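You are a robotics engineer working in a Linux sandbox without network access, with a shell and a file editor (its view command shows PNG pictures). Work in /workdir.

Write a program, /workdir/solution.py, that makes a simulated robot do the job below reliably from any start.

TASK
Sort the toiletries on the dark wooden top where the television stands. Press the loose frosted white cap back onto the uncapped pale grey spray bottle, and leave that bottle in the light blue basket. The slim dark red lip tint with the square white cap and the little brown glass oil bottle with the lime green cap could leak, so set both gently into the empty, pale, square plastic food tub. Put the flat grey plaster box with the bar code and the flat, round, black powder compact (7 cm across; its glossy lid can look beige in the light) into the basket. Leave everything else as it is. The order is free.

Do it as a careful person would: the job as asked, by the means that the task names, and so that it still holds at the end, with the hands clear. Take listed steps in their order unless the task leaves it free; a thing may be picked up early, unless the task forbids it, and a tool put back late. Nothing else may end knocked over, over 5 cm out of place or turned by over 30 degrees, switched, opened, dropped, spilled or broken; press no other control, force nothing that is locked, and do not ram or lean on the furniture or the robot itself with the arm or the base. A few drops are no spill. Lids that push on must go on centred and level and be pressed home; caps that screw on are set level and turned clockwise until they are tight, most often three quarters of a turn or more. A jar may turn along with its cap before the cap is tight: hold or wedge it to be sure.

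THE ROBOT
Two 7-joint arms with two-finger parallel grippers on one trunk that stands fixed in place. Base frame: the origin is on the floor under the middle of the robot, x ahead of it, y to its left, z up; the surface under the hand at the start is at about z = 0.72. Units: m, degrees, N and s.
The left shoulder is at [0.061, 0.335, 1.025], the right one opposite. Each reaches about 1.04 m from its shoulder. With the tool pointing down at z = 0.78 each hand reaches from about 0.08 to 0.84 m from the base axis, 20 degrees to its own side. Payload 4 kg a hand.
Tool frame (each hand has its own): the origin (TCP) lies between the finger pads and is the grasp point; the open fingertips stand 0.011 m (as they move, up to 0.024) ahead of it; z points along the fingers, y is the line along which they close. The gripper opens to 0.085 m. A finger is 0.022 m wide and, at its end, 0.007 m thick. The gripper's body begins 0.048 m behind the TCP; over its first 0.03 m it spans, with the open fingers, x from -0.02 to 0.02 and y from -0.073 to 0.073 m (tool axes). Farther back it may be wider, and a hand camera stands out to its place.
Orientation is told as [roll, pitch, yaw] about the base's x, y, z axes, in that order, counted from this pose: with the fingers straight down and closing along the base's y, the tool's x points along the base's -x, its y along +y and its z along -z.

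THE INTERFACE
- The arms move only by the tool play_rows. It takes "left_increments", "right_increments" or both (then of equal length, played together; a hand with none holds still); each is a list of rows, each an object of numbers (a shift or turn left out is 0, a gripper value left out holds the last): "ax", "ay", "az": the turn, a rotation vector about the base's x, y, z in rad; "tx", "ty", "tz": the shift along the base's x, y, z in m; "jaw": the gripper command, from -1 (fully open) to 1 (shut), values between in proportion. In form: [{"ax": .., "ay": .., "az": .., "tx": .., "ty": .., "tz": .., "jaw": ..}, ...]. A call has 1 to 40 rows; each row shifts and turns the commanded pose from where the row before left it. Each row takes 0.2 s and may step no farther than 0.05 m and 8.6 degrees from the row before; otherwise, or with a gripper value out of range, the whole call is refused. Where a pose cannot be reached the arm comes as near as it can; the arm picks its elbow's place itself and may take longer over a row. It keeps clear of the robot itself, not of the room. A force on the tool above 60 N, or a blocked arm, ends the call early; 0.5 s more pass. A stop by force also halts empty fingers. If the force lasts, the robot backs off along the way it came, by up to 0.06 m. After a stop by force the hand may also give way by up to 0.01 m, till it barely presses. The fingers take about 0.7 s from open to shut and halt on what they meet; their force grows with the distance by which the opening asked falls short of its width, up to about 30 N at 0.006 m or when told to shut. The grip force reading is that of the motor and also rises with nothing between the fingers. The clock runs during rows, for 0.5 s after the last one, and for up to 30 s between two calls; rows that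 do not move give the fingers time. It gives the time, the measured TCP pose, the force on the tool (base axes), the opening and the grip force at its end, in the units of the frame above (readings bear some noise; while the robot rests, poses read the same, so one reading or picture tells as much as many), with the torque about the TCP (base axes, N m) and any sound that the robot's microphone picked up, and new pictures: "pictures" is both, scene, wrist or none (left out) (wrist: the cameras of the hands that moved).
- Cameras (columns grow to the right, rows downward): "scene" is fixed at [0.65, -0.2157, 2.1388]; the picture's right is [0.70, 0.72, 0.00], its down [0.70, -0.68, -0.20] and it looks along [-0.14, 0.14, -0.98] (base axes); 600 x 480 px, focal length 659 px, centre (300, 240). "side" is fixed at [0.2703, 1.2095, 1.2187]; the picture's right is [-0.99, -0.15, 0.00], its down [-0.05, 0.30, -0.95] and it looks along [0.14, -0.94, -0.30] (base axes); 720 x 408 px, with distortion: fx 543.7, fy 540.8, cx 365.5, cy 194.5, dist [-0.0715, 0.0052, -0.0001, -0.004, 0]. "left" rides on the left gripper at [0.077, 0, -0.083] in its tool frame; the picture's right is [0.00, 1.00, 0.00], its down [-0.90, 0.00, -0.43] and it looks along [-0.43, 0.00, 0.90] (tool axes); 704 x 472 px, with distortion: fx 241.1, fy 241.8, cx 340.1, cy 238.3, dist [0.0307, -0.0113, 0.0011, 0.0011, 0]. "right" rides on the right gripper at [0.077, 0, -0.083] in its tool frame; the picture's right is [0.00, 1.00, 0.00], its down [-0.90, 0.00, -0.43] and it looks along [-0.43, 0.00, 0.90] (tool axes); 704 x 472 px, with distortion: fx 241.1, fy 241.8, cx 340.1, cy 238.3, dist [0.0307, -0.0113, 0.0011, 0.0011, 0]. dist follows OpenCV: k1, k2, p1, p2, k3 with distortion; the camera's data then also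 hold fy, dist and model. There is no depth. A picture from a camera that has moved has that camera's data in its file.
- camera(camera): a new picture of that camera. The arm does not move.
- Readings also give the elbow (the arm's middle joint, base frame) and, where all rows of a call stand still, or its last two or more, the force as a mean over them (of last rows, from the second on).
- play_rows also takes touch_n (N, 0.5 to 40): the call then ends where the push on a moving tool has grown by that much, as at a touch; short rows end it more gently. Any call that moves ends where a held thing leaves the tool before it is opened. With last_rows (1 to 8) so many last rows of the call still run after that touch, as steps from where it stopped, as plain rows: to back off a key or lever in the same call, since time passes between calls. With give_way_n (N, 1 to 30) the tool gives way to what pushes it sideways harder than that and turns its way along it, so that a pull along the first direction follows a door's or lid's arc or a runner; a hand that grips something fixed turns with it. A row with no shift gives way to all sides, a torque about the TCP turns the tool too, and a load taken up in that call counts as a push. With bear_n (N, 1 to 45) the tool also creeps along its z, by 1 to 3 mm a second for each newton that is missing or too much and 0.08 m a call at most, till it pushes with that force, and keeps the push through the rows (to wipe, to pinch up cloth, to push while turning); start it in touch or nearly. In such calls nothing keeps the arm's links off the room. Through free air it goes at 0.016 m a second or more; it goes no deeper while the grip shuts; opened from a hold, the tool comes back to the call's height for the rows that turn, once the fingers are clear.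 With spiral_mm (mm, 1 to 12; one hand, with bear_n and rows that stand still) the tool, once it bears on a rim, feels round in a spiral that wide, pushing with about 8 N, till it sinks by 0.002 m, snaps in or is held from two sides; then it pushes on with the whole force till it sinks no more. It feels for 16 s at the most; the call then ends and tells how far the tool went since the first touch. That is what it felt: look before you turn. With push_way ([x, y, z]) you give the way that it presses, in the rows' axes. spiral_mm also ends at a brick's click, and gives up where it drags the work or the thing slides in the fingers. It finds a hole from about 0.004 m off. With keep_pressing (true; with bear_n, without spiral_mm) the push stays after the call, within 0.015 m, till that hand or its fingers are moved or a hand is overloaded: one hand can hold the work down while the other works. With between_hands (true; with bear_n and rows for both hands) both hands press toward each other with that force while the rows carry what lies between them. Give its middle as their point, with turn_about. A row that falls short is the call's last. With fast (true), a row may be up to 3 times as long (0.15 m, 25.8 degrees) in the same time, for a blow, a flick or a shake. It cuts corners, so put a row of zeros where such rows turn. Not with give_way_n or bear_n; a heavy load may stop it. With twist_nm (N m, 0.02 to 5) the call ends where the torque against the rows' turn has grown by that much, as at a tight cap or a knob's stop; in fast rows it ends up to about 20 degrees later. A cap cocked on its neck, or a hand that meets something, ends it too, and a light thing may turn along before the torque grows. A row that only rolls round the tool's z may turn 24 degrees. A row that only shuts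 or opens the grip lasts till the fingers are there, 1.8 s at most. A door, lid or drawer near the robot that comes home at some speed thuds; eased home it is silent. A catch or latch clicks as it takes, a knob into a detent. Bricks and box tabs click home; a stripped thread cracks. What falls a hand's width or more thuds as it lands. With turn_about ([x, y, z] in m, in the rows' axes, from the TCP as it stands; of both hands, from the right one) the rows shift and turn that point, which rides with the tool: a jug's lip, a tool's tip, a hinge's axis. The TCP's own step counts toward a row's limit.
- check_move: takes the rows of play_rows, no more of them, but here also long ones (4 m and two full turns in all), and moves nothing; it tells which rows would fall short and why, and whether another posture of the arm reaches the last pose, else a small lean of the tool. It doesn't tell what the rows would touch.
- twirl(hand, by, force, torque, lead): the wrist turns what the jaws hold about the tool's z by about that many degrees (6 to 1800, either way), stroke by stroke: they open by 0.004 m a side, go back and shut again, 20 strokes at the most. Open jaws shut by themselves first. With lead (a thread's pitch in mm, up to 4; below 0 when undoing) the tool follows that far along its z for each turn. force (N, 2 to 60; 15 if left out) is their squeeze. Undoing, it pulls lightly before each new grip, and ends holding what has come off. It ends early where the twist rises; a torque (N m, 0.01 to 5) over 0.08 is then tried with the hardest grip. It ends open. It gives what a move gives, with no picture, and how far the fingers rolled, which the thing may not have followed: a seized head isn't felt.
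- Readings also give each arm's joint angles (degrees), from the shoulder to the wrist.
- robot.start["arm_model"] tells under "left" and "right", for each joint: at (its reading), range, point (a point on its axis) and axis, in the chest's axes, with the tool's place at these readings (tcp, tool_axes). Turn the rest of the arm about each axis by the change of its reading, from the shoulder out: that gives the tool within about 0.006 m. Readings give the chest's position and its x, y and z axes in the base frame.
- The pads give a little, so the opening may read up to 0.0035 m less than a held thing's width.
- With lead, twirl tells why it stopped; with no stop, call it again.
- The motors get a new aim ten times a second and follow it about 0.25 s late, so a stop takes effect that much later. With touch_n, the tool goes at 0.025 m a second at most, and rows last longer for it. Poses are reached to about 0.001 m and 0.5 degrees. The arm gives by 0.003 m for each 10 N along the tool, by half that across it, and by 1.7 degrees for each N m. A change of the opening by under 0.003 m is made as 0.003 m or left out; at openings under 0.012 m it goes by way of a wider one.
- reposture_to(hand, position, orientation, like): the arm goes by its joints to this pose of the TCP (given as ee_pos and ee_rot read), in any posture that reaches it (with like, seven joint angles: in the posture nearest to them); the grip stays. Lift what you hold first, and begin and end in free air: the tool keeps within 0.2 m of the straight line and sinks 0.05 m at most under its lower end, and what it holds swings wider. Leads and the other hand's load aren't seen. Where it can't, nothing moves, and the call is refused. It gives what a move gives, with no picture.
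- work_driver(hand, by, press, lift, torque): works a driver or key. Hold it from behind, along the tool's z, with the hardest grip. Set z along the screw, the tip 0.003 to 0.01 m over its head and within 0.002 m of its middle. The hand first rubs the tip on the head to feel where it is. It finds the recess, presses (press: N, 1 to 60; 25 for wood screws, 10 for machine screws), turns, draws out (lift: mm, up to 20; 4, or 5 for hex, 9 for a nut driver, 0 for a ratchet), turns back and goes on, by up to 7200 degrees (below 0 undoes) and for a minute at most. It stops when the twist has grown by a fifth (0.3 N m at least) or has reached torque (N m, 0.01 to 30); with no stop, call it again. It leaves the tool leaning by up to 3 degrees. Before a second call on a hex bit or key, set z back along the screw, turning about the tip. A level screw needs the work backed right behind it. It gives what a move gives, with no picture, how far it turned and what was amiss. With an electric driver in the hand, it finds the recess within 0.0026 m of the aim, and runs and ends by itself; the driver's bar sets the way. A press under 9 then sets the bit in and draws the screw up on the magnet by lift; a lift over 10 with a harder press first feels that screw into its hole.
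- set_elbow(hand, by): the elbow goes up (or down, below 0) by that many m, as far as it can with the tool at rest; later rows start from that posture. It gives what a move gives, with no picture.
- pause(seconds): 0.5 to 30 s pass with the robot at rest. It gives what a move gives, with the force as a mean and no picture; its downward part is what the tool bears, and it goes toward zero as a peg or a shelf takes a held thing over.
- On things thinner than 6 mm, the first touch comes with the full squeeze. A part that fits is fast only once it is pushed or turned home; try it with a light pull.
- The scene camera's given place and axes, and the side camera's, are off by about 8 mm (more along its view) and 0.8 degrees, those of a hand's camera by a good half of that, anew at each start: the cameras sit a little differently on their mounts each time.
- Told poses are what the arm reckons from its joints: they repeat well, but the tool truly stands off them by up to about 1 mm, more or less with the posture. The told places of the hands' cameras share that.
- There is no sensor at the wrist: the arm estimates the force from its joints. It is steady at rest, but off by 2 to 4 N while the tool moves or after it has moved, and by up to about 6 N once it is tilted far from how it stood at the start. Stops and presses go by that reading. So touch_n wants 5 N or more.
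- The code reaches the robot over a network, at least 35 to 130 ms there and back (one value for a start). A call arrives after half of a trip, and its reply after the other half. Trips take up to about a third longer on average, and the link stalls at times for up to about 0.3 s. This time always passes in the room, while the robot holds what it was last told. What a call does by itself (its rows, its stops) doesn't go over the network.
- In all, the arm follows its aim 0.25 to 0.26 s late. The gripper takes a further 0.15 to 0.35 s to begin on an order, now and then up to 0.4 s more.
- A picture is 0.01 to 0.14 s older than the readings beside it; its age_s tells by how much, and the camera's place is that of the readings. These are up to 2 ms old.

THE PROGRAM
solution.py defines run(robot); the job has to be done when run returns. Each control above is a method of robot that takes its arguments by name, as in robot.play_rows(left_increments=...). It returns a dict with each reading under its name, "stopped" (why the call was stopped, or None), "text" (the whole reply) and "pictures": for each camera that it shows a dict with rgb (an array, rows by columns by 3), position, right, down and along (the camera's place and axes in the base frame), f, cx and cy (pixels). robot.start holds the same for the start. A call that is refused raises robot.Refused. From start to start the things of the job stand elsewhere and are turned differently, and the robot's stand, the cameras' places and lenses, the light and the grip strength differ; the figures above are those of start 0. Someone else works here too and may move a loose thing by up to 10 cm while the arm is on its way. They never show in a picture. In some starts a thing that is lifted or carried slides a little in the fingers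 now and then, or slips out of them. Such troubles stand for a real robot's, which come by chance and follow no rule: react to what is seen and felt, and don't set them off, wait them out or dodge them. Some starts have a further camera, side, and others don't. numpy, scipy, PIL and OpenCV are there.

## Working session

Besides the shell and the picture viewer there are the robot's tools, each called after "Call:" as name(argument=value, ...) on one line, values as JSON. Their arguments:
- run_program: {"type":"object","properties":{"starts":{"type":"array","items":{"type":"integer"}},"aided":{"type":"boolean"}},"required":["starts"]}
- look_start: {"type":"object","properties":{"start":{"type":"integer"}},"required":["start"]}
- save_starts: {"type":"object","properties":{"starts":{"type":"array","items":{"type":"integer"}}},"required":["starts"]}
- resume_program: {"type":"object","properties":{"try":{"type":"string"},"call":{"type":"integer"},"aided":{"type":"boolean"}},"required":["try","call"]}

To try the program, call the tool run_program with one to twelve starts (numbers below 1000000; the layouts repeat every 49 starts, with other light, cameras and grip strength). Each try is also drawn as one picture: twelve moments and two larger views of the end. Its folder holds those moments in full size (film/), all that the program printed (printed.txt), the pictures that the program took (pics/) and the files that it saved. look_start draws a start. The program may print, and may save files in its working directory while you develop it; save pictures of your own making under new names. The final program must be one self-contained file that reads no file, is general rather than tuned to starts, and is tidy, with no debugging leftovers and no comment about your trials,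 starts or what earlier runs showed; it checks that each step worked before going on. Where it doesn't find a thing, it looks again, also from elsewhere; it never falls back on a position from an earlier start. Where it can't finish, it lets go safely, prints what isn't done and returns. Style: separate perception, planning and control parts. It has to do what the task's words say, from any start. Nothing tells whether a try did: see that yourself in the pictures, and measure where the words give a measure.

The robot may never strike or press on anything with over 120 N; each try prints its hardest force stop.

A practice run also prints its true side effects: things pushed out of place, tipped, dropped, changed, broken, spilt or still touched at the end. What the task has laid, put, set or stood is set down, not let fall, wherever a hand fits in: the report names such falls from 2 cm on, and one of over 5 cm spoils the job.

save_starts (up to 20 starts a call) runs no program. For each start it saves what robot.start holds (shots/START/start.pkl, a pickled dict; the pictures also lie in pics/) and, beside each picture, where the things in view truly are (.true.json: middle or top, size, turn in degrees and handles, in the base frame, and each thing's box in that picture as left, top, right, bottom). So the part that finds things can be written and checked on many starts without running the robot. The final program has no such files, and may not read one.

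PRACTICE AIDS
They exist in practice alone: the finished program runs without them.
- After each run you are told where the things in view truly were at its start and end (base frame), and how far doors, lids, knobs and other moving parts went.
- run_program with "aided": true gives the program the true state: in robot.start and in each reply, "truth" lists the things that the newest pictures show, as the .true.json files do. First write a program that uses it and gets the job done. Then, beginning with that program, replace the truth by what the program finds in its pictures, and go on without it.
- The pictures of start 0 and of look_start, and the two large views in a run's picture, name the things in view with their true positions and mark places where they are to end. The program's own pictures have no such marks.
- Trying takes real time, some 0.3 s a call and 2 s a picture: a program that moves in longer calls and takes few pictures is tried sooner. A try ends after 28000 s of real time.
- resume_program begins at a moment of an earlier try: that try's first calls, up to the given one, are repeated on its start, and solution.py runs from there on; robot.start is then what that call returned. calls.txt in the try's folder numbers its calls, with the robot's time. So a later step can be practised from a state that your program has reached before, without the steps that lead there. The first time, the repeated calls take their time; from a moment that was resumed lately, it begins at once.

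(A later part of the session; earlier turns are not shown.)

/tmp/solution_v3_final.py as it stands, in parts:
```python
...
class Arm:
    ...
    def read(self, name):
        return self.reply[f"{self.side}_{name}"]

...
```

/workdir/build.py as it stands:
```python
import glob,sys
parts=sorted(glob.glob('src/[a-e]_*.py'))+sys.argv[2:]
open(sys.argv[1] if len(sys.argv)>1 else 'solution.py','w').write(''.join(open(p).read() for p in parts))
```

```bash
cd /workdir; python -m dev.summ 'runs/052_*' | cut -c1-330; grep -h "MOVE" runs/052_start70041/log.txt runs/052_start73532/log.txt | cut -c1-120; grep -n -A22 "MOVE powder" runs/052_start73500/log.txt | cut -c1-170 | head -50
```

```text
052_start70041 hook [] [] ["'0.68 0.78', 'err [-1.6, -0.9, 1.7] tilt", "'0.91 1.00', 'err [0.1, -4.2, 0.0] tilt "]
052_start73500 direct [] ['confirm#57 powder compact False 0.35 1.00 err [4.5, 6.'] ["'0.41 0.75', 'err [34.5, -135.6, 48.3] t", "'0.90 1.00', 'err [-0.2, -0.9, -0.3] til", "'0.82 0.38', 'err [7.1, -0.1, -1.1] tilt"]
052_start73511 direct [] [] ["'0.92 1.00', 'err [0.6, -1.0, 0.5] tilt ", "'0.86 1.00', 'err [-0.2, -0.0, 0.8] tilt"]
052_start73521 hook ['[-1.4,-0.7,-3.3]t0 s0.00[-0.3,0.1,12.2]'] ['confirm#33 tub False 0.00 0.00 err [-0.1, -0.0, 0.0] t'] ["'0.88 1.00', 'err [-0.1, 0.1, 0.5] tilt ", "'0.83 1.00', 'err [1.3, -3.5, -1.2] tilt"]
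052_start73528 hook [] [] ["'0.65 1.00', 'err [-1.4, 1.1, -0.8] tilt", "'0.98 1.00', 'err [-0.7, 0.4, 0.1] tilt "]
052_start73532 hook ['[0.2,0.7,5.7]t6 s0.65[0.0,-0.0,-4.1]'] ['confirm#33 tub False 0.00 0.00 err [-0.9, 0.2, -0.0] t'] ["'0.84 1.00', 'err [-0.1, 0.2, 0.6] tilt "]
052_start73538 direct ['[-0.7,0.4,6.3]t1 s0.86[-0.0,0.0,-6.6]'] ['confirm#37 powder compact False 0.08 1.00 err [-52.7, ', 'confirm#40 powder compact False 0.10 1.00 err [-50.5, '] ["'0.69 0.69', 'err [-0.8, 0.3, 0.5] tilt "]
052_start73544 direct ['[0.4,1.8,4.1]t0 s1.00[-0.1,-0.1,-1.1]'] [] ["'0.91 1.00', 'err [1.9, 0.7, -0.2] tilt ", "'0.89 1.00', 'err [-0.9, -0.9, 1.9] tilt"]
 41.5 MOVE cap right True L0 tilts [0, 0] overlap 0.0170 play 0.008 0s
134.8 MOVE oil bottle left True L38 tilts [0, 0] overlap 0.0335 play 0.008 0s
172.5 MOVE lip tint right False L31 tilts [0, 0] overlap 0.0249 play 0.005 2s
210.4 MOVE lip tint left True L31 tilts [0, 0] overlap 0.0249 play 0.005 1s
246.9 MOVE powder compact left True L24 tilts [0, 0] overlap 0.0110 play 0.008 1s
276.3 MOVE plaster box left True L16 tilts [0, 0] overlap 0.0135 play 0.006 2s
 43.7 MOVE cap left True L0 tilts [0, 0] overlap 0.0170 play 0.008 0s
141.9 MOVE oil bottle left True L38 tilts [0, 0] overlap 0.0335 play 0.008 0s
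183.4 MOVE lip tint left True L45 tilts [0, 0] overlap 0.0183 play 0.005 1s
247.0 MOVE powder compact left True L8 tilts [0, 0] overlap 0.0140 play 0.008 0s
283.5 MOVE plaster box right True L-20 tilts [0, 0] overlap 0.0127 play 0.006 2s
61:230.8 MOVE powder compact right True L8 tilts [0, 0] overlap 0.0140 play 0.008 1s
62-241.1 confirm#37 powder compact True 0.72 1.00 err [-1.2, 0.2, 0.5] tilt 0
63-244.7   lower 0.7605 False r [0.4742, 0.0869, 0.7599] h120 l8 q[11, 48, 71] F[-0.3, -1.5, 1.4] o0.0844/0
64-244.7 confirm#38 powder compact True 0.84 1.00 err [-0.9, -0.1, 0.5] tilt 0
65-246.8   lower 0.7397 False r [0.4739, 0.0866, 0.7402] h120 l8 q[11, 46, 71] F[-1.5, -0.4, 1.8] o0.0844/0
66-246.8 confirm#39 powder compact True 0.82 1.00 err [-0.6, -0.1, 0.5] tilt 0
67-248.6   grip r [0.4738, 0.0864, 0.7402] h120 l8 q[11, 46, 71] F[-1.4, -0.2, 1.9] o0.0673/41
68-248.6 confirm#40 powder compact True 0.94 1.00 err [-0.6, -0.5, -0.5] tilt 0
69-251.5    X#219 play_rows stopped in row 4 (right hand): the held thing left the tool; the commanded pose is now the measured one
70-255.0 !! Trouble the powder compact slipped out of the fingers
71-321.6 confirm#57 basket True 0.92 1.00 err [0.1, -0.0, -0.0] tilt 0
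72-321.6 locate basket err [0.1, -0.0, -0.0] tilt 0 None
73-321.6 confirm#57 tub True 0.94 1.00 err [0.5, -0.6, 0.0] tilt 0
74-321.6 locate tub err [0.5, -0.6, 0.0] tilt 0 None
75-321.6 confirm#57 lip tint True 0.91 1.00 err [-0.1, -0.9, -0.2] tilt 0
76-321.6 locate lip tint err [-0.1, -0.9, -0.2] tilt 0 None
77-321.6 confirm#57 oil bottle True 0.83 1.00 err [0.2, -1.0, -0.3] tilt 0
78-321.6 locate oil bottle err [0.2, -1.0, -0.3] tilt 0 None
79-321.6 confirm#57 plaster box True 0.96 1.00 err [0.1, 0.9, 0.0] tilt 0
80-321.6 locate plaster box err [0.1, 0.9, 0.0] tilt 0 None
81-321.6 confirm#57 powder compact False 0.35 1.00 err [4.5, 6.3, -0.5] tilt 0
82-321.6   heap powder compact ('0.41 0.75', 'err [34.5, -135.6, 48.3] tilt 0', 7)
83-321.6 locate powder compact err [-0.4, 0.1, -0.5] tilt 0 0.76
84:321.6 MOVE powder compact right True L8 tilts [0, 0] overlap 0.0140 play 0.008 1s
85-343.3 confirm#58 powder compact True 0.70 1.00 err [-0.6, 0.1, -0.5] tilt 0
86-346.9   lower 0.7605 False r [0.4667, 0.0751, 0.7605] h119 l8 q[4, 46, 76] F[0.0, -0.8, 0.3] o0.0851/0
87-346.9 confirm#59 powder compact True 0.86 1.00 err [-0.9, -0.0, -0.5] tilt 0
88-348.9   lower 0.7397 False r [0.4664, 0.0745, 0.7396] h119 l8 q[4, 44, 76] F[-1.1, -1.0, 1.9] o0.0851/0
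89-348.9 confirm#60 powder compact True 0.84 1.00 err [-0.8, -0.3, -0.5] tilt 0
90-351.0   grip r [0.4672, 0.0752, 0.7407] h119 l8 q[4, 44, 76] F[-1.8, -1.5, 1.7] o0.0680/41
91-351.0 confirm#61 powder compact True 0.76 1.00 err [-0.1, -0.3, -0.5] tilt 0
92-363.8   in hand#62 err [0.0, 0.5, -0.2] tilt 0 seen 0.81 [-0.0, 0.0, -1.5]
93-363.8 confirm#62 basket True 0.88 1.00 err [0.6, -0.2, -0.0] tilt 0
94-367.0   lower 0.8487 False r [0.4985, -0.0934, 0.8477] h-10 l8 q[-15, 42, -27] F[0.2, 0.8, 1.2] o0.0680/41
95-370.1   lower 0.8237 False r [0.4989, -0.0935, 0.8247] h-10 l8 q[-16, 38, -27] F[-0.6, 0.9, 3.2] o0.0680/41
96-374.9 confirm#64 powder compact False 0.30 1.00 err [-5.8, 1.5, 8.5] tilt 24
97-374.9   heap powder compact ('0.90 1.00', 'err [-0.2, -0.9, -0.3] tilt 24', 25)
98-374.9 locate powder compact err [4.5, -2.1, -1.4] tilt 24 None
99-374.9 PUT powder compact ([0.507, -0.095, 0.801], 116.0, 24) released [ 0.512 -0.097  0.794] in basket [31.2, -45.0]
100-374.9 MOVE plaster box right True L-20 tilts [0, 0] overlap 0.0127 play 0.006 2s
101-381.4 confirm#65 plaster box True 0.97 1.00 err [0.7, 1.5, 0.0] tilt 0
102-385.0   lower 0.7654 False r [0.4244, -0.4078, 0.7654] h49 l-20 q[6, 41, 47] F[-0.6, 0.3, 1.1] o0.0724/0
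103-385.0 confirm#66 plaster box True 0.95 1.00 err [1.0, 1.7, 0.0] tilt 0
104-387.0   lower 0.7425 False r [0.4245, -0.4082, 0.7421] h49 l-20 q[5, 38, 47] F[-2.4, -0.9, 2.0] o0.0724/0
105-387.0 confirm#67 plaster box True 0.82 1.00 err [1.3, 1.9, 0.0] tilt 0
106-388.6   grip r [0.4248, -0.4083, 0.7425] h49 l-20 q[5, 38, 47] F[-2.3, -0.7, 2.6] o0.0587/13
```

```bash
cd /workdir; python build.py; rm -rf /tmp/src_v4; cp -r src /tmp/src_v4; cp solution.py /tmp/solution_v4_final.py; diff /tmp/solution_v3_final.py solution.py; awk 'length>120' solution.py | wc -l; grep -n -i -E "truth|debug|open\(|pickle|start [0-9]|layout" solution.py; python -c "import ast;ast.parse(open('solution.py').read());print('ok')"; wc -l solution.py
```

```text
268c268,269
< TINT = Thing("lip tint", (0.0175, 0.0175, 0.001), 0.101, plain_white, grips=(0.05, 0.074, 0.08, 0.086), play=0.005,
---
> TINT = Thing("lip tint", (0.0175, 0.0175, 0.001), 0.101, plain_white,
>              grips=(0.05, 0.074, 0.077, 0.08, 0.083, 0.086), play=0.005,
281a283
> LEEWAY = 0.003          # how closely fingers may brush the basket's wall and filling, which give way
1141c1143
<     def crowding(self, tools, opening, ignore=()):
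---
>     def crowding(self, tools, opening, ignore=(), leeway=0.0):
1144,1145c1146,1147
<         cost = 3 * ramp(fingers, 0.014, 0.0) ** 2 + 4 * ramp(body, 0.025, 0.0) ** 2
<         return np.where((fingers > 0.0005) & (body > 0.003), cost, np.inf)
---
>         cost = 3 * ramp(fingers + leeway, 0.014, 0.0) ** 2 + 4 * ramp(body, 0.025, 0.0) ** 2
>         return np.where((fingers + leeway > 0.0005) & (body > 0.003), cost, np.inf)
1338a1341,1344
>     @property
>     def firm(self):
>         return self.overlap > min(0.016, 0.4 * self.thing.height)
> 
1365c1371
<     """The ways to hold a standing thing from above, each with its cost."""
---
>     """The ways to hold a standing thing from above, each with its cost; it may slide out of a shallow one."""
1376,1377c1382,1384
<         cost = 0.35 * rank + (lean / 30) ** 2 + 0.2 * (lean < 0) + 60 * abs(offset)
<         yield Hold(thing, width, Pose(height * UP - axes @ pad_end, axes).inverse(), play), cost
---
>         hold = Hold(thing, width, Pose(height * UP - axes @ pad_end, axes).inverse(), play)
>         shallowness = 0.35 * rank + 6 * ramp(hold.overlap, 0.025, 0.0)
>         yield hold, shallowness + (lean / 30) ** 2 + 0.2 * (lean < 0) + 60 * abs(offset)
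1441c1448,1449
<     lift = TOP + BASKET.height * room.contains(BASKET, pose.p) + 0.025 - pose.p[2]
---
>     in_basket = room.contains(BASKET, pose.p)
>     lift = TOP + BASKET.height * in_basket + 0.025 - pose.p[2]
1447c1455
<                               lambda i: room.crowding(tools[i], hold.wide, (thing,)))
---
>                               lambda i: room.crowding(tools[i], hold.wide, (thing,), LEEWAY * in_basket))
1532,1533c1540,1544
<     """The next move of a thing toward its goal. Only where it is hemmed in are the fingers opened less than usual."""
<     plans = [plan_direct, plan_stopover]
---
>     """The next move of a thing toward its goal, with a firm hold if there is any.
> 
>     Only where it is hemmed in are the fingers opened less than usual.
>     """
>     plans, makeshifts = [plan_direct, plan_stopover], []
1538,1539c1549,1554
<             return move
<     raise Trouble(f"no way to take and place the {thing.name}")
---
>             if move.hold.firm:
>                 return move
>             makeshifts.append(move)
>     if not makeshifts:
>         raise Trouble(f"no way to take and place the {thing.name}")
>     return makeshifts[0]
0
ok
2194 solution.py
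```

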